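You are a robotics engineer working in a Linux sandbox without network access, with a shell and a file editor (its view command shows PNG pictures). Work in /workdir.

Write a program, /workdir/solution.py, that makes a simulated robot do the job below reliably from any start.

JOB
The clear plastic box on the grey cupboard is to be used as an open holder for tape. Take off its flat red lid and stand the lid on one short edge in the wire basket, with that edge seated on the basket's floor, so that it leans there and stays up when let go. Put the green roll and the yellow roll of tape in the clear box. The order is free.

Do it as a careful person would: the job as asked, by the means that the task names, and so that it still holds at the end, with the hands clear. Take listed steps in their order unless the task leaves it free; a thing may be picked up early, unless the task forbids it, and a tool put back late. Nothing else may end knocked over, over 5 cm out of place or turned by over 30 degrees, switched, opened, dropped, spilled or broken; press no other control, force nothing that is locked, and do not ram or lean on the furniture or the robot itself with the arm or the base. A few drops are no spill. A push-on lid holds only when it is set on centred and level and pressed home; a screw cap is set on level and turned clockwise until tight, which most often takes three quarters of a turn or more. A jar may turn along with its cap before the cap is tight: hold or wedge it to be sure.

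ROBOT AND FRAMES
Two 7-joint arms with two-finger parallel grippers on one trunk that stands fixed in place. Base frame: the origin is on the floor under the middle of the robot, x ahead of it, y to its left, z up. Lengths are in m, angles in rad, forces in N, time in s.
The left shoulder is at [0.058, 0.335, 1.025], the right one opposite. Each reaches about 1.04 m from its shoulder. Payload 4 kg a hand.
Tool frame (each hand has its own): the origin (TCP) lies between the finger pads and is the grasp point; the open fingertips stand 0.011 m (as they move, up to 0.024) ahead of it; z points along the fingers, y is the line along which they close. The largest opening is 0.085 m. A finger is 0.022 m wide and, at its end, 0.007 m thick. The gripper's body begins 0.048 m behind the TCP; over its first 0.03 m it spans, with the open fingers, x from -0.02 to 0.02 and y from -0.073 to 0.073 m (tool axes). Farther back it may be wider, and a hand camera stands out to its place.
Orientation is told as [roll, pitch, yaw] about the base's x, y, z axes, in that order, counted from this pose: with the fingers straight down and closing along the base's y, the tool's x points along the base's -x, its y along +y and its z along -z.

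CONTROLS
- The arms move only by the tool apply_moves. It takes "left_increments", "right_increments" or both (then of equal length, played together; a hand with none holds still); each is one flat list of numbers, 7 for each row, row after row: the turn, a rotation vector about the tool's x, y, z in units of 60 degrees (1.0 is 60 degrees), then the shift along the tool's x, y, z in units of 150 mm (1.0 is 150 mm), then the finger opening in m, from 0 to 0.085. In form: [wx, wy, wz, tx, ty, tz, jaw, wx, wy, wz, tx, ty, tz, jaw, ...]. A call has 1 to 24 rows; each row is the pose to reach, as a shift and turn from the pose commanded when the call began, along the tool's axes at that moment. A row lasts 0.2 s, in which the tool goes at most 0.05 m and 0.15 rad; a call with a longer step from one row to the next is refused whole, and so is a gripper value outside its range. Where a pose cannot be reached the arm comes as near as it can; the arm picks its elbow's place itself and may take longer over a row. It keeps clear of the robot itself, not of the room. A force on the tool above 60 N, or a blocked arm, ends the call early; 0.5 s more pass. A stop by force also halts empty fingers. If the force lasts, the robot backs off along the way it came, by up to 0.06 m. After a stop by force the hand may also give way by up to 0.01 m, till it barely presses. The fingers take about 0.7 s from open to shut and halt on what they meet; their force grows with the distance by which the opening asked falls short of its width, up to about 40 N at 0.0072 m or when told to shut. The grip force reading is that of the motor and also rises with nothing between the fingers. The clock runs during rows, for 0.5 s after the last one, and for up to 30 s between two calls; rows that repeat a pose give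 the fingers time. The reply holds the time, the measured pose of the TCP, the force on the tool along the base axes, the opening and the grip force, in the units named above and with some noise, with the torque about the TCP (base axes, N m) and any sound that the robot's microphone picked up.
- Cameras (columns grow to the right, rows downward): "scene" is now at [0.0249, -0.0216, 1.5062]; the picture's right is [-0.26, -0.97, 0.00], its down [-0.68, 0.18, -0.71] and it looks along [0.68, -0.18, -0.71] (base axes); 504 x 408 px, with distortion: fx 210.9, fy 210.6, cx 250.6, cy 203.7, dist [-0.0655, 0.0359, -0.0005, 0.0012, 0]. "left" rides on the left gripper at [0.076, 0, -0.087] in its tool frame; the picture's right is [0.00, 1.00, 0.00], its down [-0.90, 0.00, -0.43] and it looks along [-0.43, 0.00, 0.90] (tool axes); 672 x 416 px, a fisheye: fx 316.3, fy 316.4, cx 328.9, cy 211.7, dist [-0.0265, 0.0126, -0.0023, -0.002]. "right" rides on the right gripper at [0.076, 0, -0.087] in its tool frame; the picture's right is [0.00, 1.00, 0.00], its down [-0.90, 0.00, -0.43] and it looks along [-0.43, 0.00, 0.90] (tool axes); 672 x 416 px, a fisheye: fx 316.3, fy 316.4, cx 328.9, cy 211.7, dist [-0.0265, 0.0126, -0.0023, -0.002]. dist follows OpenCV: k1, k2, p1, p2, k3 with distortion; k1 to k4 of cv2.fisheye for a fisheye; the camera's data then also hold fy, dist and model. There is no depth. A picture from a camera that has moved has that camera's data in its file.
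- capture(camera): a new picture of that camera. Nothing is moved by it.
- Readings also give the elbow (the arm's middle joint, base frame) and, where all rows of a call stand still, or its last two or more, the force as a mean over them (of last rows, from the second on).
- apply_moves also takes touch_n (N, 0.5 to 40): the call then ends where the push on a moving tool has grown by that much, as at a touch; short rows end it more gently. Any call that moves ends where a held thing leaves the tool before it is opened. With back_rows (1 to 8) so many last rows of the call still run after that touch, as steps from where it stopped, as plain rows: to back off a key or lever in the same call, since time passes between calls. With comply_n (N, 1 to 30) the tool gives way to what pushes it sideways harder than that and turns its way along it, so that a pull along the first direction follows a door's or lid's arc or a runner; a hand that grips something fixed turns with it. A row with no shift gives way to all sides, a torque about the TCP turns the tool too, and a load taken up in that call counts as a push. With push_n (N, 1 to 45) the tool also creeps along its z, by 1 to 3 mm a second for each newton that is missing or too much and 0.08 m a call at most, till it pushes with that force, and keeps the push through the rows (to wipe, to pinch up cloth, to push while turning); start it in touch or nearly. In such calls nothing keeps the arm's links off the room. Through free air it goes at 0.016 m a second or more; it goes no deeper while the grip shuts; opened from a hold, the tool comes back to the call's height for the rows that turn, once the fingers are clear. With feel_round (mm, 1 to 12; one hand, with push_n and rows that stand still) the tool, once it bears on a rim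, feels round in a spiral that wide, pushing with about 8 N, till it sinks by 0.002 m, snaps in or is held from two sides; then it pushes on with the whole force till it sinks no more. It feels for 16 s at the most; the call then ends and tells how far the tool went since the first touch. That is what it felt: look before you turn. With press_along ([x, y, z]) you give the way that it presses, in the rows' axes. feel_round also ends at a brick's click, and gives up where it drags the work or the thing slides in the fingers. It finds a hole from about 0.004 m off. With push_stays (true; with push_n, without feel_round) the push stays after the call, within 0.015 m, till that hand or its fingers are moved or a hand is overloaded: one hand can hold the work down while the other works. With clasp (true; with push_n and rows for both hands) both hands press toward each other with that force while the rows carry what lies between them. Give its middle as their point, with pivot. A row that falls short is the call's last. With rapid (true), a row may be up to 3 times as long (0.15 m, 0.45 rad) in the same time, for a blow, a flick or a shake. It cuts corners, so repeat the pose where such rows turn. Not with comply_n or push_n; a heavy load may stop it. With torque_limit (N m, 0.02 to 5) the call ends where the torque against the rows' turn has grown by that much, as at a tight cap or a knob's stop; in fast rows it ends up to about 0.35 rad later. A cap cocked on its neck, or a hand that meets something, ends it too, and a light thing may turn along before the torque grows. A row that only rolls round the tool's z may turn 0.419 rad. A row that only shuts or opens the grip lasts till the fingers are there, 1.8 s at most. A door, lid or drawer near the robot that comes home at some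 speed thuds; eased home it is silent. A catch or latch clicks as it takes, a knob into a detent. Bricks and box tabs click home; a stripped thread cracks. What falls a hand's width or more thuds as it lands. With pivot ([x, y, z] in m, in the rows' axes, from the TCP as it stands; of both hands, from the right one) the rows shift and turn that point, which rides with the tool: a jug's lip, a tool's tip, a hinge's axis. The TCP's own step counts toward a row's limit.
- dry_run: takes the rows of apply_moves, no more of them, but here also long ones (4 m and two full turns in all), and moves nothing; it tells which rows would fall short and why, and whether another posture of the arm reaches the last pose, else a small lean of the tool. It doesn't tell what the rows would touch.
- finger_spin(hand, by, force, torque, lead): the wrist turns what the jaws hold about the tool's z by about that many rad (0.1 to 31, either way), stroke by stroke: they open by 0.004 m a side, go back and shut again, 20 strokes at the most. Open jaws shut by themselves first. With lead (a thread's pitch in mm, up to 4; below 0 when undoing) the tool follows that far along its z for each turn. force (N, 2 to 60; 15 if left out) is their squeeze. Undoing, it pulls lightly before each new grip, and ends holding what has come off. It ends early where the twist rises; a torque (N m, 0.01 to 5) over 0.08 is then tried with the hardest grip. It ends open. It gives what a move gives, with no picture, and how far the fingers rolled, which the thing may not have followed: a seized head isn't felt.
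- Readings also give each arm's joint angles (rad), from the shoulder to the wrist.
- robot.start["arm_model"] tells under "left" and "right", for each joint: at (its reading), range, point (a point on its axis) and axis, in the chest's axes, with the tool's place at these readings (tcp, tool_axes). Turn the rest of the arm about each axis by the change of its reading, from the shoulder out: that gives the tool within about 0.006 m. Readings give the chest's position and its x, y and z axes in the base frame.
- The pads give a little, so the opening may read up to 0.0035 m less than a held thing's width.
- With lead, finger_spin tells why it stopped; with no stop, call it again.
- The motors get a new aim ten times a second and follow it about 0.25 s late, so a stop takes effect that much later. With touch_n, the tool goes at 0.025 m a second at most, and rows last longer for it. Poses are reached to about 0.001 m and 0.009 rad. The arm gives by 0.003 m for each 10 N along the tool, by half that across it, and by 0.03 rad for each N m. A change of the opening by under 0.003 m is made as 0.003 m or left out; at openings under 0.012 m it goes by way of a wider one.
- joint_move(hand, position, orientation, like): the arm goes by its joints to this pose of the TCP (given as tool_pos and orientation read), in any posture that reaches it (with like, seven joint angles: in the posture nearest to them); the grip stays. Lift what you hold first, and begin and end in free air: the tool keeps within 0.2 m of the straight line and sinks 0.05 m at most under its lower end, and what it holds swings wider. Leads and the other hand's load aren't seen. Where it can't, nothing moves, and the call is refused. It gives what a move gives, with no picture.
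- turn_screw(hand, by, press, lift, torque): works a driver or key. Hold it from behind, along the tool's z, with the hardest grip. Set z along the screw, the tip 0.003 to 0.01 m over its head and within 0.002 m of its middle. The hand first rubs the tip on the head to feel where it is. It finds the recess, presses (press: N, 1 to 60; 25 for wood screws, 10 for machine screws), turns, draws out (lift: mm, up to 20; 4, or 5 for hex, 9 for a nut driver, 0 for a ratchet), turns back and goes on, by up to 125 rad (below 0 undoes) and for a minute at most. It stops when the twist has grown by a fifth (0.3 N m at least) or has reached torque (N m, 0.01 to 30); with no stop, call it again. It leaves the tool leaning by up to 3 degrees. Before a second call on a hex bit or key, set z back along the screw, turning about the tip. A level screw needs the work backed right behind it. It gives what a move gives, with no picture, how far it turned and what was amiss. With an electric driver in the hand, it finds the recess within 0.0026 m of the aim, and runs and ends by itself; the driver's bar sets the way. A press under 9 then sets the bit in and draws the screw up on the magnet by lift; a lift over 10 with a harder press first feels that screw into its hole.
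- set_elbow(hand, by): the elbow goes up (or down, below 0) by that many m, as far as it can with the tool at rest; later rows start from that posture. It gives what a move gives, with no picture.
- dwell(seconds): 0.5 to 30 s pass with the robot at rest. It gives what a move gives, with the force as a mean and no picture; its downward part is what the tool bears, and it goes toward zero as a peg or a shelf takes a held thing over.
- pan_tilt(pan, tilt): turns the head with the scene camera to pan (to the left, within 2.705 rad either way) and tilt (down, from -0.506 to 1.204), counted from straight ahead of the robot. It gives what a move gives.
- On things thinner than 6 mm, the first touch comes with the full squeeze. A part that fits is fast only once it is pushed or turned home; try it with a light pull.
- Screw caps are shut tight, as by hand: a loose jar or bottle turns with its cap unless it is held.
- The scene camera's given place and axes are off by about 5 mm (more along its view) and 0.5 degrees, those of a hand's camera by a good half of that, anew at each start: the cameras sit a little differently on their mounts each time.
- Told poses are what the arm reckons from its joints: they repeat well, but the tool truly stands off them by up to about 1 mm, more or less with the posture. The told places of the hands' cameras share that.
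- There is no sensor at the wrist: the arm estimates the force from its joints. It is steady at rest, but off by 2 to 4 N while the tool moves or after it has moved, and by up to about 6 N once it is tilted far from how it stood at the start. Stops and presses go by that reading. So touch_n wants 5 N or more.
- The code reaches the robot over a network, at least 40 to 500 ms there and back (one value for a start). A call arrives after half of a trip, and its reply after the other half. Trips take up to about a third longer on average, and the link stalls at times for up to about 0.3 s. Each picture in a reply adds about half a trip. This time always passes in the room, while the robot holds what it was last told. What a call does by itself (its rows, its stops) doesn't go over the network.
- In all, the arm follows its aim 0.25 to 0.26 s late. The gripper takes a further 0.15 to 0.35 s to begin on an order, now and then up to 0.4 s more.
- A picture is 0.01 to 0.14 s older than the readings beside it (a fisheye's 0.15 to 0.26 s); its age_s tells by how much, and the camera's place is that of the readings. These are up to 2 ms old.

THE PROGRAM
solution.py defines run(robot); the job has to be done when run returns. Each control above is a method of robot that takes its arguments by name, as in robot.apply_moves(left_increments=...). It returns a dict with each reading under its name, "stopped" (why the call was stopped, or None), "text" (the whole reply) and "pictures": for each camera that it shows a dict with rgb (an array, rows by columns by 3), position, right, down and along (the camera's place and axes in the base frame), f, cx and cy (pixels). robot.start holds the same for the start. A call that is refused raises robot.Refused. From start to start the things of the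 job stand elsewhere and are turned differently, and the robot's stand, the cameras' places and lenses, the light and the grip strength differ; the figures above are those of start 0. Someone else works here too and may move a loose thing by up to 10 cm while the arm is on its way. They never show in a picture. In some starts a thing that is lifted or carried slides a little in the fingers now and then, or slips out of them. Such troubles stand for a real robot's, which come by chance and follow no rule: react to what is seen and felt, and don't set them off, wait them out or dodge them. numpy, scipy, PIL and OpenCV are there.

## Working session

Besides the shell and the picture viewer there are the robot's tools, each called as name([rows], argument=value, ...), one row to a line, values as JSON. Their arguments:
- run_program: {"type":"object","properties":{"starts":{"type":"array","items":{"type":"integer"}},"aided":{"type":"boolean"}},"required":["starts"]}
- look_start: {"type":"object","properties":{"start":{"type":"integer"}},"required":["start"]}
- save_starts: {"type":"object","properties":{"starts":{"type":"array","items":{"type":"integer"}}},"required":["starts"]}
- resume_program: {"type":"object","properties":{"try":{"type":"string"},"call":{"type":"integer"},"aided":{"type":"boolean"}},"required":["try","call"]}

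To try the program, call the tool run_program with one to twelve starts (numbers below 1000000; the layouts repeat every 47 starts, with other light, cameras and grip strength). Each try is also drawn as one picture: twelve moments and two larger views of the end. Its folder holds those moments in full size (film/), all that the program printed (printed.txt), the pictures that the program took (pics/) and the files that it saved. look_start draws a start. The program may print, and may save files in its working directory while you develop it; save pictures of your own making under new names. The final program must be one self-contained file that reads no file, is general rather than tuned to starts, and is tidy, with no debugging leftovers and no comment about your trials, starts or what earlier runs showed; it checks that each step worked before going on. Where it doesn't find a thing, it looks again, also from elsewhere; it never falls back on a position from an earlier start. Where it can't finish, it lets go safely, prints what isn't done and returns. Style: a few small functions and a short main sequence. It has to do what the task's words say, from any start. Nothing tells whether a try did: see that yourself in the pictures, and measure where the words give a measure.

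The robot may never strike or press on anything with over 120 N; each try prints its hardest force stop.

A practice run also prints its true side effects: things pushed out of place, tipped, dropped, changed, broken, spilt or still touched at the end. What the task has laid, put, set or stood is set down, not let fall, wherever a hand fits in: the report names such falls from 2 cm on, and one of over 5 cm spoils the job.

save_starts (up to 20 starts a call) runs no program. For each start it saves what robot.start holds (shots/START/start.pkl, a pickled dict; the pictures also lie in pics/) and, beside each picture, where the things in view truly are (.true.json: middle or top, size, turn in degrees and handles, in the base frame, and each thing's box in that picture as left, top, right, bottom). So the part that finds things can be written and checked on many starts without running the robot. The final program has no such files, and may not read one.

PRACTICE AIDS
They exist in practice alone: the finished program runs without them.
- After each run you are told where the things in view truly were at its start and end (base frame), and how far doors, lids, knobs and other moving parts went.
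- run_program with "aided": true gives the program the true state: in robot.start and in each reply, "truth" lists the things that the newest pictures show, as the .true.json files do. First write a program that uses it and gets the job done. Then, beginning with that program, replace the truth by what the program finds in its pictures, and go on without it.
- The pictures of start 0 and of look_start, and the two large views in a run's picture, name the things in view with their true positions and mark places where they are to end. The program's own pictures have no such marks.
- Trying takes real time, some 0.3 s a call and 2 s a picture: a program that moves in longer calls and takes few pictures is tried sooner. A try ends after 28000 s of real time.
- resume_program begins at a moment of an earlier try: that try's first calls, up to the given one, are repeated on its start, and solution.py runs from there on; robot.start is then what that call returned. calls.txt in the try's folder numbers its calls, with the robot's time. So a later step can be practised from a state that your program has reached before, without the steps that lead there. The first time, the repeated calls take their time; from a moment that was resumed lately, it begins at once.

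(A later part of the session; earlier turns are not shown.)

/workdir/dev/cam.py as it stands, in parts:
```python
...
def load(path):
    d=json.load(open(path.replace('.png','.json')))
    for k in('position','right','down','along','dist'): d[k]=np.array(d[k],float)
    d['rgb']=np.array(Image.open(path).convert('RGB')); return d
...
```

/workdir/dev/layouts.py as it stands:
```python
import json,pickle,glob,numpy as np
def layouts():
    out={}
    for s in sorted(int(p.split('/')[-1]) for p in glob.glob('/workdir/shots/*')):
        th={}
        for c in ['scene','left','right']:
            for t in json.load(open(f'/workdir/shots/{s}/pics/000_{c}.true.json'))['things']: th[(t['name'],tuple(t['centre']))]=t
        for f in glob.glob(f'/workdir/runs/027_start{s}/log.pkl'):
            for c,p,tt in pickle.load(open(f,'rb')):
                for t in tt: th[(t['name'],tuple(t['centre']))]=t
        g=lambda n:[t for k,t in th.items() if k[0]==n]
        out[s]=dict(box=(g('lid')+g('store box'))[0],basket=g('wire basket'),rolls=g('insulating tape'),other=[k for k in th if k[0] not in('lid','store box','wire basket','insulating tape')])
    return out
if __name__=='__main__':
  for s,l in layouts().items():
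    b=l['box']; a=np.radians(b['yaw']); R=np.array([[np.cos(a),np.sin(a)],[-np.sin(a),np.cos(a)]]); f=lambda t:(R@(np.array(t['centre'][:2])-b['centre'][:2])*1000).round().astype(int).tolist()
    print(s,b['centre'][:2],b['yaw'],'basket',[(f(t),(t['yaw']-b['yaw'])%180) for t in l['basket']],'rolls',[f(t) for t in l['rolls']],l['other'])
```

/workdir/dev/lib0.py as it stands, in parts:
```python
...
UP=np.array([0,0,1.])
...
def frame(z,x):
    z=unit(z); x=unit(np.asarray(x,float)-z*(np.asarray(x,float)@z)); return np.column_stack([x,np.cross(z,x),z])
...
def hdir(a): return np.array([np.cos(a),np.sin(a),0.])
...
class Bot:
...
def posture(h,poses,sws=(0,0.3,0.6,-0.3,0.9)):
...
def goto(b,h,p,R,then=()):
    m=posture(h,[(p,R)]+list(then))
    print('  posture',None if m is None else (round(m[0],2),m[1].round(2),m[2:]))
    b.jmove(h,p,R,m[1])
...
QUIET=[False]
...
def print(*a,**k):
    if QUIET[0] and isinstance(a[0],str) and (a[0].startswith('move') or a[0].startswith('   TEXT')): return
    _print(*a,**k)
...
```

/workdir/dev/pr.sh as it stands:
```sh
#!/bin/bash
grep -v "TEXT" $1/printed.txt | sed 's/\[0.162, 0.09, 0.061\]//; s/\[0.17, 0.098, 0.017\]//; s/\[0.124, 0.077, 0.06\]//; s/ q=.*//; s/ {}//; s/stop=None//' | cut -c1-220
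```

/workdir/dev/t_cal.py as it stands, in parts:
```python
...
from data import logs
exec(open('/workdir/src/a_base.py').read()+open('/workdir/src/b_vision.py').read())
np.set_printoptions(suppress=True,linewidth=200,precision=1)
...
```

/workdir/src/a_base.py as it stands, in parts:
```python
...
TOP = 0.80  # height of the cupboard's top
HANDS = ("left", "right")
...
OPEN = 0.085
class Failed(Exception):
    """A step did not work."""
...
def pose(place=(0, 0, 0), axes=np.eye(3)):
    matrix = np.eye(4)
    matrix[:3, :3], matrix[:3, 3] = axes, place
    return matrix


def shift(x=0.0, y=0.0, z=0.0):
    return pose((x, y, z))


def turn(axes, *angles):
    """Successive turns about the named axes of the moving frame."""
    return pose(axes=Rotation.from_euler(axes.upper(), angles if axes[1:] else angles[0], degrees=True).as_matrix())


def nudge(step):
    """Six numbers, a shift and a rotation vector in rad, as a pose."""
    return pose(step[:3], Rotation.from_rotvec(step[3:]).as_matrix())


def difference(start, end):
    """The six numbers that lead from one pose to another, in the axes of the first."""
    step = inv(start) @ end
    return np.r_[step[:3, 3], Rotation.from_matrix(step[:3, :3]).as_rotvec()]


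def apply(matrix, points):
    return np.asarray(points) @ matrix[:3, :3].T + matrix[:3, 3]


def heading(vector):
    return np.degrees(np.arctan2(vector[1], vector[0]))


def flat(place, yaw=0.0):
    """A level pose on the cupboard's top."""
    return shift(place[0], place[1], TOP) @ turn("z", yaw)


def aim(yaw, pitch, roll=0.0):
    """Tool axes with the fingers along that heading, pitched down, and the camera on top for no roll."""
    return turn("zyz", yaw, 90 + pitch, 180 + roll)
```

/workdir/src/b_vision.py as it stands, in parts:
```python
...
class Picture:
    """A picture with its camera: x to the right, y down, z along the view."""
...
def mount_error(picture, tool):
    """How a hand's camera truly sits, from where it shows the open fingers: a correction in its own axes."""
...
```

```bash
cd /workdir && cat dev/e8.py; echo ---; cat dev/e10.py; bash dev/pr.sh runs/012_start13 | cut -c1-180 | head -50
```

```text
def run(robot):
    b=Bot(robot)
    T={t['name']:t for t in robot.start['truth']}
    c=np.array(T['lid']['centre']); a=np.radians(T['lid']['yaw']); u=hdir(a); n=hdir(a-np.pi/2)
    h='right'
    tl=np.radians(20); z=u*np.cos(tl)-UP*np.sin(tl); R=frame(z,UP)
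    g=c-0.052*u; g[2]=0.822
    goto(b,h,g-0.07*u+0.12*UP,R,[(g,R)])
    b.move(h,g-0.07*u+0.02*UP,R,jaw=0.085); show(b,cam=h)
    b.move(h,g,R,v=0.006); show(b,cam=h)
    b.move(h,jaw=0.0,hold=1); show(b,cam=h)
    h='left'
    tl=np.radians(10)
    z=n*np.cos(tl)-UP*np.sin(tl)
    R=frame(z,u)
    tip=c-n*(0.049-0.0095)+0.0*u; tip[2]=0.859
    g=tip-z*0.0237
    goto(b,h,g-0.06*n+0.12*UP,R,[(g,R)])
    b.move(h,g-0.03*n,R,v=0.02,jaw=0.03); show(b,cam=h)
    b.move(h,g,R,v=0.005); show(b,cam=h)
    b.move(h,jaw=0.0,hold=1); show(b,cam=h)
    for k in range(8):
        b.move(h,b.cmd[h][0]+0.003*UP,v=0.0015,hold=2); print('   other',b.r['right_wrist_force'],b.r['right_ft_torque'],[l for l in b.r['text'].split('\n') if 'ound' in l]); show(b,('lid','store box'))
    show(b,cam=h)
    b.move(h,b.cmd[h][0]+0.04*UP,v=0.005,hold=2); show(b,cam=h); b.snap('scene'); b.snap('right')
---
def run(robot):
    b=Bot(robot); b.jaw={'left':0.03,'right':0.0}
    T=show(b,cam='left')
    c=np.array(T['lid']['centre']); a=np.radians(T['lid']['yaw']); u=hdir(a); n=hdir(a-np.pi/2)
    h='left'
    def rep():
        print('   other',b.r['right_wrist_force'],b.r['right_ft_torque'],[l for l in b.r['text'].split('\n') if 'ound' in l]); show(b,('lid','store box'))
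    tl=np.radians(10)
    z=n*np.cos(tl)-UP*np.sin(tl)
    R=frame(z,u)
    tip=c-n*(0.049-0.0045)+0.0*u; tip[2]=0.859
    g=tip-z*0.0237
    b.move(h,g,R,v=0.005); rep()
    b.move(h,jaw=0.0,hold=1); rep(); show(b,cam=h)
    for k in range(8):
        b.move(h,b.cmd[h][0]+0.003*UP,v=0.0015,hold=2); rep()
    show(b,cam=h); b.snap('right')
    b.move(h,b.cmd[h][0]+0.04*UP,v=0.005,hold=2); rep(); show(b,cam=h); b.snap('scene'); b.snap('right')
       store box [0.78, -0.093, 0.83]  yaw 43.0 tilt 0 [0.8, 0.861]
       lid [0.78, -0.093, 0.86]  yaw 43.0 tilt 0 [0.851, 0.868]
       wire basket [0.876, 0.01, 0.83]  yaw 136.0 tilt 0 [0.8, 0.86]
move left t=32.1 p=[ 0.7335 -0.043   0.8633] err=0.0005 ae=0.004 F=[4.6, 3.4, 2.6] T=[0.15, 0.35, -0.89] w=0.03 gf=0.0 
   other [-3.6, -1.9, 0.5] [0.04, -0.05, -0.31] []
       store box [0.78, -0.093, 0.83]  yaw 43.0 tilt 0 [0.8, 0.861]
       lid [0.78, -0.093, 0.86]  yaw 43.0 tilt 0 [0.851, 0.868]
move left t=33.7 p=[ 0.7335 -0.0427  0.8629] err=0.0008 ae=0.002 F=[4.1, 3.1, 2.8] T=[0.31, 0.34, -0.75] w=0.0173 gf=41.0 
   other [-3.1, -2.0, 0.7] [0.02, -0.07, -0.29] []
       store box [0.78, -0.093, 0.83]  yaw 43.0 tilt 0 [0.8, 0.861]
       lid [0.78, -0.093, 0.86]  yaw 43.0 tilt 0 [0.851, 0.868]
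       store box [0.78, -0.093, 0.83]  yaw 43.0 tilt 0 [0.8, 0.861]
       lid [0.78, -0.093, 0.86]  yaw 43.0 tilt 0 [0.851, 0.868]
       wire basket [0.876, 0.01, 0.83]  yaw 136.0 tilt 0 [0.8, 0.86]
move left t=35.5 p=[ 0.7332 -0.0426  0.8649] err=0.0015 ae=0.004 F=[4.8, 2.4, -0.7] T=[0.39, 0.42, -0.68] w=0.0173 gf=40.5 
   other [-3.3, -1.5, 2.9] [0.23, -0.09, -0.3] []
       store box [0.78, -0.092, 0.832]  yaw 43.0 tilt 0 [0.801, 0.863]
       lid [0.78, -0.092, 0.861]  yaw 43.0 tilt 0 [0.852, 0.87]
move left t=37.0 p=[ 0.7338 -0.0424  0.8675] err=0.0019 ae=0.007 F=[5.3, 4.1, -5.3] T=[0.4, 0.23, -0.88] w=0.0173 gf=40.6 
   other [-3.0, -1.3, 6.0] [0.27, 0.06, -0.27] []
       store box [0.781, -0.092, 0.835]  yaw 43.0 tilt 1 [0.804, 0.866]
       lid [0.78, -0.092, 0.864]  yaw 43.0 tilt 0 [0.855, 0.873]
move left t=38.6 p=[ 0.7341 -0.0432  0.8699] err=0.0023 ae=0.009 F=[4.8, 4.7, -6.5] T=[0.55, 0.29, -0.89] w=0.0173 gf=41.2 
   other [-2.3, -3.1, 7.9] [0.49, 0.08, -0.1] []
       store box [0.781, -0.092, 0.837]  yaw 43.0 tilt 1 [0.805, 0.868]
       lid [0.781, -0.093, 0.866]  yaw 43.0 tilt 1 [0.856, 0.876]
move left t=40.2 p=[ 0.7338 -0.0429  0.8761] err=0.0011 ae=0.003 F=[4.6, 4.5, 2.2] T=[0.12, 0.41, -0.86] w=0.0173 gf=40.8 
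   other [-2.1, -1.9, 2.0] [0.02, 0.15, -0.19] []
       store box [0.78, -0.093, 0.831]  yaw 43.0 tilt 0 [0.8, 0.862]
       lid [0.781, -0.093, 0.873]  yaw 43.0 tilt 0 [0.864, 0.881]
move left t=41.8 p=[ 0.7338 -0.0427  0.8782] err=0.0007 ae=0.003 F=[3.9, 5.5, 2.4] T=[0.11, 0.48, -0.94] w=0.0173 gf=41.0 
   other [-2.2, -1.9, 1.7] [0.02, 0.14, -0.18] []
       store box [0.78, -0.093, 0.831]  yaw 43.0 tilt 0 [0.8, 0.862]
       lid [0.781, -0.092, 0.875]  yaw 43.0 tilt 0 [0.866, 0.883]
move left t=43.4 p=[ 0.7339 -0.0426  0.8813] err=0.0008 ae=0.003 F=[4.6, 4.7, 2.6] T=[0.21, 0.48, -1.04] w=0.0173 gf=41.3 
   other [-2.4, -1.6, 1.6] [0.01, 0.15, -0.2] []
       store box [0.78, -0.093, 0.831]  yaw 43.0 tilt 0 [0.8, 0.862]
       lid [0.781, -0.092, 0.878]  yaw 43.0 tilt 0 [0.869, 0.886]
move left t=45.0 p=[ 0.7339 -0.0429  0.8847] err=0.0008 ae=0.003 F=[5.1, 3.6, 3.2] T=[0.34, 0.52, -0.93] w=0.0173 gf=40.5 
   other [-2.4, -1.6, 1.5] [0.01, 0.13, -0.2] []
       store box [0.78, -0.093, 0.831]  yaw 43.0 tilt 0 [0.8, 0.862]
       lid [0.781, -0.092, 0.881]  yaw 43.0 tilt 0 [0.873, 0.89]
move left t=46.6 p=[ 0.7338 -0.043   0.8877] err=0.0007 ae=0.003 F=[3.5, 4.3, 2.6] T=[0.22, 0.39, -0.78] w=0.0173 gf=41.2 
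   other [-2.3, -1.5, 1.6] [-0.02, 0.16, -0.21] []
       store box [0.78, -0.093, 0.831]  yaw 43.0 tilt 0 [0.8, 0.862]
       lid [0.781, -0.093, 0.884]  yaw 43.0 tilt 0 [0.876, 0.893]
       store box [0.78, -0.093, 0.831]  yaw 43.0 tilt 0 [0.8, 0.862]
       lid [0.781, -0.093, 0.884]  yaw 43.0 tilt 0 [0.876, 0.893]
       wire basket [0.876, 0.01, 0.83]  yaw 136.0 tilt 0 [0.8, 0.86]
move left t=49.7 p=[ 0.7333 -0.0433  0.9275] err=0.0006 ae=0.003 F=[4.5, 4.2, 2.0] T=[0.23, 0.44, -0.87] w=0.0173 gf=40.7 
```

```bash
cd /workdir && cat > dev/e31.py <<'E'
def run(robot):
    b=Bot(robot); QUIET[0]=True; T={t['name']:t for t in b.r['truth']}
    c=np.array(T['lid']['centre']); a=np.radians(T['lid']['yaw']); u=hdir(a); n=hdir(a-np.pi/2)
    r=robot.dry_run(right_increments=[0,0,0,-1,0,0,0.085, 0,0,2.5,-1,0,0,0.085, 0,0,2.5,-6,0,0,0.085]); print({k:v for k,v in r.items() if k!='pictures'})
    r=robot.dry_run(right_increments=[0,0,0,-0.5,0,0,0.085]); print(r['text'])
    R=frame(u*0.6-UP*0.8,u+UP)
    goto(b,'right',c-0.15*u+0.12*UP,R)
    try: goto(b,'right',c-0.07*u-0.01*UP,R)
    except Exception as e: print('REFUSED',e)
    print(b.r['text'][:300])
E
cat dev/lib0.py dev/e31.py > solution.py
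```

```text
(no output)
```

run_program(starts=[7], aided=true)

```text
start 7: the program ran to its end; ended at 9 s after 4 calls; force stops 0; side effects: none; picture: runs/028_start7/film.png
truly, at the start (base frame, m): store box middle [0.8, -0.098, 0.83], turned 39.0 degrees; lid middle [0.8, -0.098, 0.859], turned 39.0 degrees; wire basket middle [0.922, -0.018, 0.83], turned 129.0 degrees; insulating tape middle [0.644, -0.02, 0.809], turned -10.0 degrees; insulating tape middle [0.537, -0.09, 0.809], turned -110.0 degrees
truly, at the end (base frame, m): store box middle [0.802, -0.096, 0.83], turned 40.0 degrees; lid middle [0.802, -0.096, 0.859], turned 40.0 degrees; wire basket middle [0.922, -0.018, 0.83], turned 129.0 degrees; insulating tape middle [0.644, -0.02, 0.809], turned -10.0 degrees; insulating tape middle [0.537, -0.09, 0.809], turned -110.0 degrees; buffed ring middle [0.806, 0.071, 0.801], turned 149.0 degrees; buffed ring middle [0.839, 0.083, 0.801], turned 49.0 degrees; buffed ring middle [0.858, 0.115, 0.801], turned -51.0 degrees; ultrasonic cleaner cord middle [1.111, -0.047, 0.836]; cleaner timer dial middle [0.98, 0.171, 0.862], turned to 0.0 degrees (shut 0.0, open 150.0); ultrasonic cleaner plug middle [1.125, -0.101, 0.98], turned -141.0 degrees; ultrasonic cleaner middle [1.064, 0.132, 0.861], turned -141.0 degrees; cleaner lid middle [1.069, 0.125, 0.926], turned to -0.0 degrees (shut 0.0, open 105.0)
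truly, parts that move: cleaner timer dial turns from 0 (shut) to 150 (open) degrees: 0 at the start, 0 to 0 on the way, 0 at the end; cleaner lid turns from 0 (shut) to 105 (open) degrees: -0 at the start, -0 to -0 on the way, -0 at the end
{'stopped': None, 'text': 'right hand would fall short: row 3 (row 3: joint 6 at its end (1 is at the shoulder); short by 0.651 m and 0.0 rad; no clear posture reaches the last pose from here)', 'right hand would fall short': 'row 3 (row 3: joint 6 at its end (1 is at the shoulder); short by 0.651 m and 0.0 rad; no clear posture reaches the last pose from here)', 'truth': [{'name': 'store box', 'centre': [0.8, -0.098, 0.83], 'size': [0.162, 0.09, 0.061], 'yaw': 39.0, 'tilt': 0, 'foot_top_z': [0.8, 0.861]}, {'name': 'lid', 'centre': [0.8, -0.098, 0.859], 'size': [0.17, 0.098, 0.017], 'yaw': 39.0, 'tilt': 0, 'foot_top_z': [0.851, 0.868]}, {'name': 'wire basket', 'centre': [0.922, -0.018, 0.83], 'size': [0.124, 0.077, 0.06], 'yaw': 129.0, 'tilt': 0, 'foot_top_z': [0.8, 0.86]}, {'name': 'insulating tape', 'centre': [0.644, -0.02, 0.809], 'size': [0.062, 0.062, 0.019], 'yaw': -10.0, 'tilt': 0, 'foot_top_z': [0.8, 0.819]}, {'name': 'insulating tape', 'centre': [0.537, -0.09, 0.809], 'size': [0.062, 0.062, 0.019], 'yaw': -110.0, 'tilt': 0, 'foot_top_z': [0.8, 0.819]}]}
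every row is in reach
  posture (0.67, array([-0.29,  0.57, -0.53,  1.59, -0.14,  0.5 ,  0.7 ]), (0.3, False))
jmove right t=6.8 p=[ 0.6836 -0.192   0.9792] stop=None q=[-0.276, 0.583, -0.503, 1.578, -0.168, 0.499, 0.726]
  posture (0.67, array([-0.09,  0.87, -0.39,  1.47, -0.16,  0.3 ,  0.73]), (0.3, False))
jmove right t=8.5 p=[ 0.7457 -0.1419  0.8486] stop=None q=[-0.099, 0.887, -0.41, 1.456, -0.113, 0.293, 0.703]
t: 8.5
left_tool_pos: [0.3504, 0.1384, 1.1805]
left_orientation: [0.0, -0.003, 0.002]
left_wrist_force: [0.7, -0.5, 0.2]
left_ft_torque: [0.09, -0.06, -0.02]
left_grip_width: 0.0853
left_gripper_force: 0.1
left_joint angles: [0.586, 0.086, 0.005, 1.339, 0.0, 1.714, 2.56]
left_elbow: [0.0929, 0.3151,
```

```bash
cd /workdir && cat > src/c_arm.py <<'E'
# ---------------------------------------------------------------- what the arms reach and what they would touch

SHOULDER = {"left": np.array([0.06, 0.33, 1.025]), "right": np.array([0.06, -0.33, 1.025])}
SENSE = {"left": np.array([-1, 1, 1, 1, 1, 1, 1]), "right": np.array([1, 1, -1, 1, -1, 1, -1])}
LIMITS = np.array([3.054, 2.199, 3.054, 2.53, 3.054, 2.042, 3.054])
LINKS = (0.4208, 0.3143, 0.3095)
REACH = 0.727
CAMERA = shift(0.076, 0, -0.087) @ turn("yz", -25.57, 90)

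# Upright blocks in each thing's frame: middle x and y, half sizes, bottom, top, corner radius, wall thickness.
BLOCKS = {"room": [(0.1425, 0.0175, 0.4875, 0.2225, -0.8, 0, 0, 1),  # cupboard
                   (0, -0.705, 2, 0.5, -0.8, 2, 0, 1),  # wall
                   (0.45, 0.01, 0.18, 0.1, 0, 0.15, 0, 1),  # cleaner
                   (0.255, -0.2, 0.03, 0.025, 0, 0.21, 0, 1),  # its plug
                   (0.275, -0.14, 0.025, 0.06, 0, 0.07, 0, 1)],  # its cord
          "box": [(0, 0, 0.081, 0.045, 0.05, 0.061, 0.028, 0.008), (0, 0, 0.076, 0.04, 0, 0.05, 0.024, 0.003)],
          "lid": [(0, 0, 0.085, 0.049, -0.017, 0, 0.03, 1), (0, 0, 0.086, 0.025, -0.028, 0, 0, 1)],
          "basket": [(0, 0, 0.062, 0.039, 0, 0.033, 0, 1), (0, 0, 0.003, 0.038, 0, 0.061, 0, 1)],
          "green": [(0, 0, 0.031, 0.031, 0, 0.019, 0.031, 1)],
          "yellow": [(0, 0, 0.031, 0.031, 0, 0.019, 0.031, 1)]}


def joint_pair(swing, bend):
    return Rotation.from_euler("ZY", np.column_stack([swing, bend])).as_matrix()


def forward(hand, joints):
    """The tool's poses at these sets of joint angles."""
    q, tools = (joints * SENSE[hand]).T, np.array([pose(SHOULDER[hand])] * len(joints))
    for swing, bend, length in zip([*q[:6:2], q[6] + np.pi], [*q[1::2], 0 * q[6]], [*LINKS, 0]):
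        tools[:, :3, :3] = tools[:, :3, :3] @ joint_pair(swing, bend)
        tools = tools @ shift(z=length)
    return tools


def to_wrist(hand, tools):
    return tools[..., :3, 3] - LINKS[2] * tools[..., :3, 2] - SHOULDER[hand]


def inverse(hand, tools, swivel=0.2, flip=1):
    """Joint angles for these poses, with the elbow swung outward by swivel (rad) and the wrist bent either way."""
    def angles(axes, vectors, sign=1):
        x, y, z = np.einsum("nij,ni->jn", axes, vectors)
        return np.arctan2(sign * y, sign * x), sign * np.arctan2(np.hypot(x, y), z)

    axes, reach, q = np.array([np.eye(3)] * len(tools)), to_wrist(hand, tools), []
    span = norm(reach, axis=1, keepdims=True)
    along = (LINKS[0] ** 2 - LINKS[1] ** 2 + span ** 2) / (2 * span)
    outward = joint_pair(*angles(axes, reach)) @ [-np.cos(swivel), -SENSE[hand][0] * np.sin(swivel), 0]
    elbow = along * reach / span + np.sqrt(np.maximum(LINKS[0] ** 2 - along ** 2, 1e-4)) * outward
    for link, sign in ((elbow, 1), (reach - elbow, 1), (tools[:, :3, 2], flip)):
        q += angles(axes, link, sign)
        axes = axes @ joint_pair(*q[-2:])
    return np.column_stack([*q, angles(axes, -tools[:, :3, 0])[0]]) * SENSE[hand]


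def reaches(hand, tools):
    bends = np.abs(inverse(hand, tools)[:, 1::2])
    return (norm(to_wrist(hand, tools), axis=1) < REACH) & (bends < LIMITS[1::2] - 0.1).all(axis=1)


def path(poses, step=0.045):
    """Poses along straight lines through the given ones, no farther apart than a row may go."""
    found = []
    for start, end in zip(poses, poses[1:]):
        way = difference(start, end)
        count = int(max(norm(way[:3]) / step, norm(way[3:]) / min(0.14, 12 * step))) + 1
        found += [start @ nudge(way * (i + 1) / count) for i in range(count)]
    return np.array(found)


def postures(hand, poses, now):
    """Joint angles for the first pose, ordered by the room they leave on the way through the others."""
    tools, rated = path([poses[0], *poses]), []
    for swivel, flip in product((0.2, 0.55, -0.15, 0.9), (1, -1)):
        q = np.unwrap(inverse(hand, tools, swivel, flip), axis=0)
        spare = min((LIMITS - np.abs(q)).min(), 0.45)
        rated.append((0.3 * abs(swivel - 0.2) + 0.04 * np.abs(q[0] - now).max() - spare, q[0]))
    return [q for _, q in sorted(rated, key=lambda pair: pair[0])]


def tip(jaw):
    """How far the fingertips stand ahead of the TCP at that opening."""
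    return np.sqrt(0.0575 ** 2 - (jaw / 2 - 0.0056) ** 2) - 0.033


def hand_balls(jaw):
    """The hand as balls (x, y, z, radius) in the tool's frame."""
    half, end = jaw / 2, tip(jaw)
    finger = [(0.0075, half + 0.0035, end - 0.0035, 0.0035), (0.005, half + 0.0065, end - 0.02, 0.0065),
              (0.003, half + 0.011, end - 0.036, 0.011), (0.006, half + 0.018, end - 0.05, 0.014),
              (0.004, half / 2 + 0.036, end - 0.07, 0.014), (0.002, 0.051 + jaw / 10, -0.066 - jaw / 5, 0.012)]
    body = [(0, 0, z, 0.04) for z in (-0.1, -0.13)] + [(0, 0, z, 0.047) for z in (-0.18, -0.22, -0.26, -0.31)]
    body += [(0.08, 0, -0.102, 0.024), (0.058, 0.025, -0.17, 0.027), (0.058, -0.025, -0.17, 0.027),
             (-0.044, 0, -0.115, 0.017)]
    return np.vstack([np.array(finger) * [x, y, 1, 1] for x in (-1, 1) for y in (-1, 1)] + [body])


def beyond(*gaps):
    """Signed distance to a block from the signed distances to its faces."""
    return norm(np.maximum(gaps, 0), axis=0) + np.minimum(np.max(gaps, axis=0), 0)


def clearance(tools, balls, scene, *ignored):
    """For each pose, the least distance between balls that ride with it and the things of the scene."""
    least = np.ones(len(tools))
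    for name in scene.keys() - ignored:
        x, y, z = (inv(scene[name]) @ tools @ np.c_[balls[:, :3], np.ones(len(balls))].T).transpose(1, 0, 2)[:3]
        for mid_x, mid_y, half_x, half_y, low, high, radius, wall in BLOCKS[name]:
            side = beyond(np.abs(x - mid_x) - half_x + radius, np.abs(y - mid_y) - half_y + radius) - radius
            gap = beyond(np.maximum(side, -side - wall), np.maximum(low - z, z - high))
            least = np.minimum(least, (gap - balls[:, 3]).min(axis=1))
    return least


def between_hands(tools, jaw, other, other_jaw):
    """For each pose of one hand, its least distance from the other hand."""
    own, others = hand_balls(jaw), hand_balls(other_jaw)
    centres = np.array([apply(inv(other) @ tool, own[:, :3]) for tool in tools])
    return (norm(centres[:, :, None] - others[:, :3], axis=-1) - own[:, 3:] - others[:, 3]).min(axis=(1, 2))


def lifted(hand, tool, height, balls=hand_balls(OPEN)):
    """The pose raised until the balls are over that height, and drawn back into the arm's reach."""
    tool = shift(z=max(0, height - (apply(tool, balls[:, :3])[:, 2] - balls[:, 3]).min())) @ tool
    reach = to_wrist(hand, tool)
    allowed = np.sqrt(REACH ** 2 - reach[2] ** 2) - 0.001
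    return shift(*reach[:2] * min(0, allowed / norm(reach[:2]) - 1)) @ tool


E
cat > src/d_robot.py <<'E'
# ---------------------------------------------------------------- the robot

REST = {"left": shift(0.45, 0.4, 1.12) @ aim(0, 60), "right": shift(0.4, -0.3, 1.12) @ aim(0, 60)}
OVER_ALL = TOP + 0.21


class Arms:
    """The robot's controls in terms of poses, with the latest readings."""

    def __init__(self, robot):
        self.robot, self.readings = robot, robot.start
        self.jaw = dict.fromkeys(HANDS, OPEN)
        self.mount = {hand: mount_error(Picture(robot.start["pictures"][hand]), self.tool(hand)) for hand in HANDS}

    def call(self, control, **arguments):
        try:
            self.readings = getattr(self.robot, control)(**arguments)
        except self.robot.Refused as refusal:
            raise Failed(f"{control} was refused: {refusal}") from None

    def tool(self, hand):
        axes = Rotation.from_euler("xyz", self.readings[f"{hand}_orientation"]).as_matrix() * [-1, 1, -1]
        return pose(self.readings[f"{hand}_tool_pos"], axes)

    def joints(self, hand):
        return np.array(self.readings[f"{hand}_joint angles"])

    def width(self, hand):
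        return self.readings[f"{hand}_grip_width"]

    def picture(self, camera):
        self.call("dwell", seconds=0.5)
        picture = Picture(self.robot.capture(camera=camera)["pictures"][camera])
        picture.pose = picture.pose @ self.mount.get(camera, np.eye(4))
        return picture

    def rows(self, hand, poses):
        steps = [difference(self.tool(hand), target) for target in poses]
        rows = [[*step[3:] / np.radians(60), *step[:3] / 0.15, self.jaw[hand]] for step in steps]
        return {f"{hand}_increments": np.ravel(rows).tolist()}

    def grip(self, hand, *openings):
        """Drives the fingers to each opening in turn and tells where they halted."""
        for self.jaw[hand] in openings:
            self.call("apply_moves", **self.rows(hand, [self.tool(hand)] * 2))
        return self.width(hand)

    def feel(self, hand, *targets, step=0.045, **limits):
        """Goes through the poses on straight lines and tells whether something stopped the hand."""
        poses = path([self.tool(hand), *targets], step)
        for first in range(0, len(poses), 20):
            self.call("apply_moves", **self.rows(hand, poses[first:first + 20]), **limits)
            if self.readings["stopped"]:
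                return True
        return False

    def move(self, hand, *targets, **options):
        if self.feel(hand, *targets, **options) or not near(self.tool(hand), targets[-1], 0.008, 4):
            raise Failed(f"the {hand} hand did not get there: {self.readings['stopped'] or 'out of reach'}")

    def swing(self, hand, target, like):
        angles = Rotation.from_matrix(target[:3, :3] * [-1, 1, -1]).as_euler("xyz")
        self.call("joint_move", hand=hand, position=target[:3, 3].tolist(), orientation=angles.tolist(),
                  like=like.tolist())

    def travel(self, hand, scene, target, *later):
        """Takes an empty hand over all things to a pose, in a posture that also suits the later poses."""
        high = lifted(hand, target, OVER_ALL)
        self.move(hand, lifted(hand, self.tool(hand), OVER_ALL))
        like = postures(hand, [high, target, *later], self.joints(hand))[0]
        swept = forward(hand, np.linspace(self.joints(hand), like, 30))
        if clearance(swept, hand_balls(OPEN), scene).min() < 0.025 or np.abs(like - self.joints(hand)).max() > 2.4:
            apart = lifted(hand, pose(REST[hand][:3, 3], high[:3, :3]), OVER_ALL + 0.08)
            self.swing(hand, REST[hand], self.joints(hand))
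            self.swing(hand, apart, like)
        self.swing(hand, high, like)
        self.move(hand, target)

    def rest(self, hand):
        if not near(self.tool(hand), REST[hand], 0.02, 10):
            self.move(hand, lifted(hand, self.tool(hand), OVER_ALL))
            self.swing(hand, REST[hand], self.joints(hand))


E
python - <<'E'
import re
s=open('/workdir/src/a_base.py').read()
s=s.replace('''def apply(matrix, points):''','''def near(first, second, distance, angle=180):
    step = difference(first, second)
    return norm(step[:3]) <= distance and np.degrees(norm(step[3:])) <= angle


def apply(matrix, points):''')
open('/workdir/src/a_base.py','w').write(s)
E
python - <<'E'
import pickle
exec(''.join(open(f'/workdir/src/{n}.py').read() for n in('a_base','b_vision','c_arm','d_robot')))
d=pickle.load(open('/workdir/shots/0/start.pkl','rb'))
class R: start=d
a=Arms(R)
np.set_printoptions(precision=3,suppress=True)
for h in HANDS:
    print(difference(a.tool(h),forward(h,a.joints(h)[None])[0]), a.joints(h))
    for sw in(0,.2,.5): print(inverse(h,a.tool(h)[None],sw), difference(a.tool(h),forward(h,inverse(h,a.tool(h)[None],sw,-1))[0]))
    print('rest',inverse(h,REST[h][None]),inverse(h,REST[h][None],.2,-1))
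E
```

```text
[-0.011 -0.002  0.004  0.001  0.001  0.002] [-0.291  0.353 -1.007  1.433  0.297  1.515  2.438]
[[ 0.41   0.209 -0.     1.457  0.001  1.473  2.73 ]] [-0. -0.  0.  0. -0. -0.]
[[-0.071  0.245 -0.634  1.457  0.146  1.485  2.578]] [-0. -0.  0. -0. -0.  0.]
[[-0.406  0.381 -1.202  1.457  0.356  1.541  2.359]] [-0. -0. -0.  0. -0. -0.]
rest [[-2.669  0.197 -2.537  1.893  0.046  0.892  0.133]] [[-2.669  0.197 -2.537  1.893 -3.096 -0.892 -3.008]]
[-0.013  0.002  0.005  0.001  0.001 -0.001] [-0.417  0.4   -1.21   1.428  0.37   1.567  2.379]
[[ 0.39   0.19  -0.     1.453 -0.003  1.5    2.754]] [ 0. -0.  0.  0. -0. -0.]
[[-0.128  0.228 -0.673  1.453  0.139  1.51   2.604]] [ 0.  0.  0. -0.  0. -0.]
[[-0.46   0.368 -1.24   1.453  0.344  1.565  2.384]] [-0. -0.  0. -0. -0. -0.]
rest [[-2.523  0.321 -2.848  1.995  0.301  0.968 -0.425]] [[-2.523  0.321 -2.848  1.995 -2.84  -0.968  2.716]]
```

```bash
cd /workdir && python - <<'E'
s=open('src/d_robot.py').read()
a=s.index('    def travel(')
s=s[:a]+'''    def travel(self, hand, scene, target, *later):
        """Takes an empty hand over all things to a pose, in a posture that also suits the later poses."""
        high = lifted(hand, target, OVER_ALL)
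        self.move(hand, lifted(hand, self.tool(hand), OVER_ALL))
        like = posture(hand, [high, target, *later], self.joints(hand))
        swept = forward(hand, np.linspace(self.joints(hand), like, 30))
        if clearance(swept, hand_balls(OPEN), scene).min() < 0.015 or np.abs(like - self.joints(hand)).max() > 2.4:
            self.rest(hand, scene)
            self.swing(hand, lifted(hand, pose(self.tool(hand)[:3, 3], high[:3, :3]), OVER_ALL + 0.06), like)
        self.swing(hand, high, like)
        self.move(hand, target)

    def carry(self, hand, scene, load, *targets):
        """Takes a held thing, given as balls in the tool's frame, to the poses by the lowest free way."""
        balls = np.vstack([hand_balls(0.02), load])
        for height in np.arange(TOP + 0.03, OVER_ALL + 0.01, 0.02):
            way = [lifted(hand, tool, height, balls) for tool in (self.tool(hand), targets[0])]
            if clearance(path(way, 0.02), balls, scene).min() > 0.015:
                break
        self.move(hand, way[0], step=0.025)
        if "in reach" not in self.robot.dry_run(**self.rows(hand, path(way, 0.2, 0.3)))["text"]:
            self.swing(hand, lifted(hand, way[1], OVER_ALL, balls), posture(hand, [way[1], *targets], self.joints(hand)))
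        self.move(hand, way[1], targets[0], step=0.025)

    def rest(self, hand, scene):
        """Parks an arm high up and beside the work."""
        bearing = heading(scene["room"][:3, 3] - SHOULDER[hand]) + (42 if hand == "left" else -18)
        joints = np.array([np.radians(bearing), 0.25, 0, 1.3, 0, 1.25, 0]) * SENSE[hand]
        if np.abs(joints - self.joints(hand)).max() > 0.3:
            self.move(hand, lifted(hand, self.tool(hand), OVER_ALL))
            self.swing(hand, forward(hand, joints[None])[0], joints)


'''
s=s.replace('''REST = {"left": shift(0.45, 0.4, 1.12) @ aim(0, 60), "right": shift(0.4, -0.3, 1.12) @ aim(0, 60)}
''','')
open('src/d_robot.py','w').write(s)
s=open('src/c_arm.py').read()
s=s.replace('def path(poses, step=0.045):','def path(poses, step=0.045, angle=0.14):').replace('min(0.14, 12 * step)','min(angle, 12 * step)')
s=s.replace('''def postures(hand, poses, now):
    """Joint angles for the first pose, ordered by the room they leave on the way through the others."""''','''def posture(hand, poses, now):
    """Joint angles for the first pose that leave the joints the most room on the way through the others."""''')
s=s.replace('return [q for _, q in sorted(rated, key=lambda pair: pair[0])]','return min(rated, key=lambda pair: pair[0])[1]')
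s=s.replace('''# Upright blocks in each thing's frame: middle x and y, half sizes, bottom, top, corner radius, wall thickness.
BLOCKS = {"room": [(0.1425, 0.0175, 0.4875, 0.2225, -0.8, 0, 0, 1),  # cupboard
                   (0, -0.705, 2, 0.5, -0.8, 2, 0, 1),  # wall
                   (0.45, 0.01, 0.18, 0.1, 0, 0.15, 0, 1),  # cleaner''','''# Upright blocks in each thing's frame: middle x and y, half sizes, bottom, top, corner radius, wall thickness.
# What must not be brushed is drawn larger than it is.
BLOCKS = {"room": [(0.1425, 0.0175, 0.4875, 0.2225, -0.8, -0.005, 0, 1),  # cupboard
                   (0, -0.7, 2, 0.5, -0.8, 2, 0, 1),  # wall
                   (0.445, 0.01, 0.185, 0.105, 0, 0.15, 0, 1),  # cleaner''')
s=s.replace('''"lid": [(0, 0, 0.085, 0.049, -0.017, 0, 0.03, 1), (0, 0, 0.086, 0.025, -0.028, 0, 0, 1)],''','''"lid": [(0, 0, 0.091, 0.055, -0.023, 0.006, 0.036, 1), (0, 0, 0.091, 0.031, -0.034, 0, 0, 1)],''')
open('src/c_arm.py','w').write(s)
E
cat > dev/env.py <<'E'
import sys,time,glob,pickle; sys.path.insert(0,'/workdir/dev')
def note(*a): pass
exec(''.join(open(f).read() for f in sorted(glob.glob('/workdir/src/*.py'))))
np.set_printoptions(suppress=True,linewidth=200,precision=3)
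from layouts import layouts
def scenes():
    for s,l in layouts().items():
        b=flat(l['box']['centre'],l['box']['yaw']); sc=dict(room=b,box=b,lid=b@LID_ON_BOX,basket=flat(l['basket'][0]['centre'],l['basket'][0]['yaw']))
        for n,t in zip(('green','yellow'),l['rolls']): sc[n]=flat(t['centre'])
        yield s,sc
E
cat > dev/t1.py <<'E'
exec(open('/workdir/dev/env.py').read())
HOLD=shift(-0.052,0,0.022)@aim(0,20)
for s,sc in scenes():
    b=sc['box']; hp=path([b@shift(-0.05,0,0.08)@HOLD,b@shift(-0.05,0,0.02)@HOLD,b@HOLD],0.01)
    o=[f"hold reach {reaches('right',hp).all():d}",[int(1e3*clearance(hp,hand_balls(OPEN),{n:sc[n]}).min()) for n in('green','yellow','basket')]]
    for pitch,x in((10,0),(18,0),(25,0),(18,-0.04),(25,-0.04)):
        P=sc['lid']@shift(x,0.0445,-0.009)@aim(-90,pitch,-90)@shift(z=-tip(0.017))
        pp=path([P@shift(z=-0.03),P],0.01)
        o.append((pitch,x,[min(99,int(1e3*clearance(pp,hand_balls(0.03),{n:sc[n]}).min())) for n in('green','yellow','basket')]))
        if s==0: print(P[:3,0],between_hands(pp,0.03,b@HOLD,0.078).min())
    print(s,*o)
E
python dev/t1.py
```

```text
[ 0.707  0.707 -0.   ] 0.030190784590049594
[ 0.707  0.707 -0.   ] 0.03137290786927964
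[ 0.707  0.707 -0.   ] 0.03259179631957613
[ 0.707  0.707 -0.   ] 0.008516839231258438
[ 0.707  0.707 -0.   ] 0.010440741423654053
0 hold reach 1 [84, 38, 179] (10, 0, [20, 99, 99]) (18, 0, [27, 99, 99]) (25, 0, [36, 99, 99]) (18, -0.04, [8, 99, 99]) (25, -0.04, [20, 99, 99])
1 hold reach 0 [143, -1, 140] (10, 0, [25, 99, 99]) (18, 0, [31, 99, 99]) (25, 0, [40, 99, 99]) (18, -0.04, [55, 68, 99]) (25, -0.04, [69, 68, 99])
2 hold reach 1 [33, 34, 153] (10, 0, [40, 99, 99]) (18, 0, [43, 99, 99]) (25, 0, [47, 99, 99]) (18, -0.04, [11, 99, 99]) (25, -0.04, [19, 99, 99])
3 hold reach 1 [79, 71, 103] (10, 0, [-8, 99, 99]) (18, 0, [6, 99, 99]) (25, 0, [16, 99, 99]) (18, -0.04, [25, 99, 99]) (25, -0.04, [31, 99, 99])
4 hold reach 1 [57, 79, 126] (10, 0, [-8, 56, 72]) (18, 0, [6, 70, 73]) (25, 0, [16, 75, 75]) (18, -0.04, [13, 34, 98]) (25, -0.04, [21, 42, 99])
5 hold reach 1 [93, 29, 77] (10, 0, [-8, 99, 99]) (18, 0, [6, 99, 99]) (25, 0, [16, 99, 99]) (18, -0.04, [25, 99, 99]) (25, -0.04, [33, 99, 99])
6 hold reach 1 [-1, 45, 33] (10, 0, [99, 99, 99]) (18, 0, [99, 99, 99]) (25, 0, [99, 99, 99]) (18, -0.04, [90, 99, 99]) (25, -0.04, [92, 99, 99])
7 hold reach 1 [55, 84, 144] (10, 0, [27, 99, 95]) (18, 0, [31, 99, 95]) (25, 0, [38, 99, 96]) (18, -0.04, [6, 99, 99]) (25, -0.04, [18, 99, 99])
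8 hold reach 1 [78, 14, 62] (10, 0, [-8, 99, 99]) (18, 0, [6, 99, 99]) (25, 0, [16, 99, 99]) (18, -0.04, [21, 99, 99]) (25, -0.04, [27, 99, 99])
9 hold reach 1 [74, 119, 127] (10, 0, [99, 99, 73]) (18, 0, [99, 99, 74]) (25, 0, [99, 99, 76]) (18, -0.04, [99, 99, 99]) (25, -0.04, [99, 99, 99])
10 hold reach 1 [-14, 53, 126] (10, 0, [99, 85, 72]) (18, 0, [99, 97, 74]) (25, 0, [99, 99, 75]) (18, -0.04, [93, 66, 99]) (25, -0.04, [94, 70, 99])
11 hold reach 1 [184, -16, 127] (10, 0, [40, 99, 73]) (18, 0, [57, 99, 74]) (25, 0, [71, 99, 76]) (18, -0.04, [73, 90, 99]) (25, -0.04, [85, 91, 99])
12 hold reach 1 [30, 37, 150] (10, 0, [52, 99, 99]) (18, 0, [55, 99, 99]) (25, 0, [58, 99, 99]) (18, -0.04, [19, 99, 99]) (25, -0.04, [26, 99, 99])
13 hold reach 1 [10, 37, 138] (10, 0, [78, 99, 83]) (18, 0, [80, 99, 84]) (25, 0, [82, 99, 86]) (18, -0.04, [42, 99, 99]) (25, -0.04, [46, 99, 99])
14 hold reach 1 [17, 34, 127] (10, 0, [99, 99, 73]) (18, 0, [99, 99, 74]) (25, 0, [99, 99, 76]) (18, -0.04, [71, 99, 99]) (25, -0.04, [74, 99, 99])
15 hold reach 1 [8, 63, 285] (10, 0, [99, -8, 99]) (18, 0, [99, 6, 99]) (25, 0, [99, 16, 99]) (18, -0.04, [99, 8, 99]) (25, -0.04, [99, 17, 99])
16 hold reach 0 [20, 54, 129] (10, 0, [49, 99, 99]) (18, 0, [52, 99, 99]) (25, 0, [55, 99, 99]) (18, -0.04, [16, 99, 99]) (25, -0.04, [24, 99, 99])
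17 hold reach 1 [185, 3, 158] (10, 0, [99, 94, 99]) (18, 0, [99, 96, 99]) (25, 0, [99, 98, 99]) (18, -0.04, [99, 59, 99]) (25, -0.04, [99, 63, 99])
18 hold reach 1 [87, 14, 36] (10, 0, [99, 99, 99]) (18, 0, [99, 99, 99]) (25, 0, [99, 99, 99]) (18, -0.04, [86, 99, 99]) (25, -0.04, [99, 99, 99])
19 hold reach 1 [-16, 66, 127] (10, 0, [99, 99, 72]) (18, 0, [99, 99, 74]) (25, 0, [99, 99, 75]) (18, -0.04, [94, 99, 98]) (25, -0.04, [95, 99, 99])
20 hold reach 1 [45, 66, 49] (10, 0, [29, 97, -22]) (18, 0, [35, 99, -16]) (25, 0, [40, 99, -16]) (18, -0.04, [6, 82, 8]) (25, -0.04, [17, 87, 10])
21 hold reach 1 [141, 84, 135] (10, 0, [95, 75, 99]) (18, 0, [96, 89, 99]) (25, 0, [96, 99, 99]) (18, -0.04, [99, 61, 99]) (25, -0.04, [99, 67, 99])
22 hold reach 1 [141, 100, 126] (10, 0, [99, 99, 72]) (18, 0, [99, 99, 74]) (25, 0, [99, 99, 75]) (18, -0.04, [99, 99, 99]) (25, -0.04, [99, 99, 99])
23 hold reach 1 [116, 104, 84] (10, 0, [-5, 99, 99]) (18, 0, [7, 99, 99]) (25, 0, [20, 99, 99]) (18, -0.04, [17, 99, 99]) (25, -0.04, [29, 99, 99])
24 hold reach 1 [65, 20, 153] (10, 0, [-4, 99, 99]) (18, 0, [6, 99, 99]) (25, 0, [16, 99, 99]) (18, -0.04, [26, 99, 99]) (25, -0.04, [31, 99, 99])
25 hold reach 1 [100, 8, 182] (10, 0, [-5, 99, 99]) (18, 0, [7, 99, 99]) (25, 0, [19, 99, 99]) (18, -0.04, [36, 99, 99]) (25, -0.04, [42, 99, 99])
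26 hold reach 1 [27, 42, 151] (10, 0, [0, 99, 99]) (18, 0, [9, 99, 99]) (25, 0, [18, 99, 99]) (18, -0.04, [6, 99, 99]) (25, -0.04, [16, 99, 99])
27 hold reach 1 [251, -5, 45] (10, 0, [89, 99, -21]) (18, 0, [99, 99, -16]) (25, 0, [99, 99, -15]) (18, -0.04, [99, 99, -1]) (25, -0.04, [99, 99, 5])
28 hold reach 1 [73, 7, 152] (10, 0, [99, 99, 99]) (18, 0, [99, 99, 99]) (25, 0, [99, 99, 99]) (18, -0.04, [99, 99, 99]) (25, -0.04, [99, 99, 99])
29 hold reach 1 [22, 3, 71] (10, 0, [-3, 99, 99]) (18, 0, [7, 99, 99]) (25, 0, [17, 99, 99]) (18, -0.04, [6, 99, 99]) (25, -0.04, [16, 99, 99])
30 hold reach 1 [60, 47, 127] (10, 0, [50, 99, 73]) (18, 0, [55, 99, 75]) (25, 0, [60, 99, 76]) (18, -0.04, [19, 99, 99]) (25, -0.04, [28, 99, 99])
31 hold reach 1 [13, 18, 52] (10, 0, [49, 99, 99]) (18, 0, [52, 99, 99]) (25, 0, [54, 99, 99]) (18, -0.04, [16, 99, 99]) (25, -0.04, [24, 99, 99])
32 hold reach 1 [137, 76, 150] (10, 0, [90, 99, 99]) (18, 0, [90, 99, 99]) (25, 0, [90, 99, 99]) (18, -0.04, [99, 99, 99]) (25, -0.04, [99, 99, 99])
33 hold reach 1 [40, 34, 73] (10, 0, [44, 99, 99]) (18, 0, [48, 99, 99]) (25, 0, [52, 99, 99]) (18, -0.04, [14, 99, 99]) (25, -0.04, [22, 99, 99])
```

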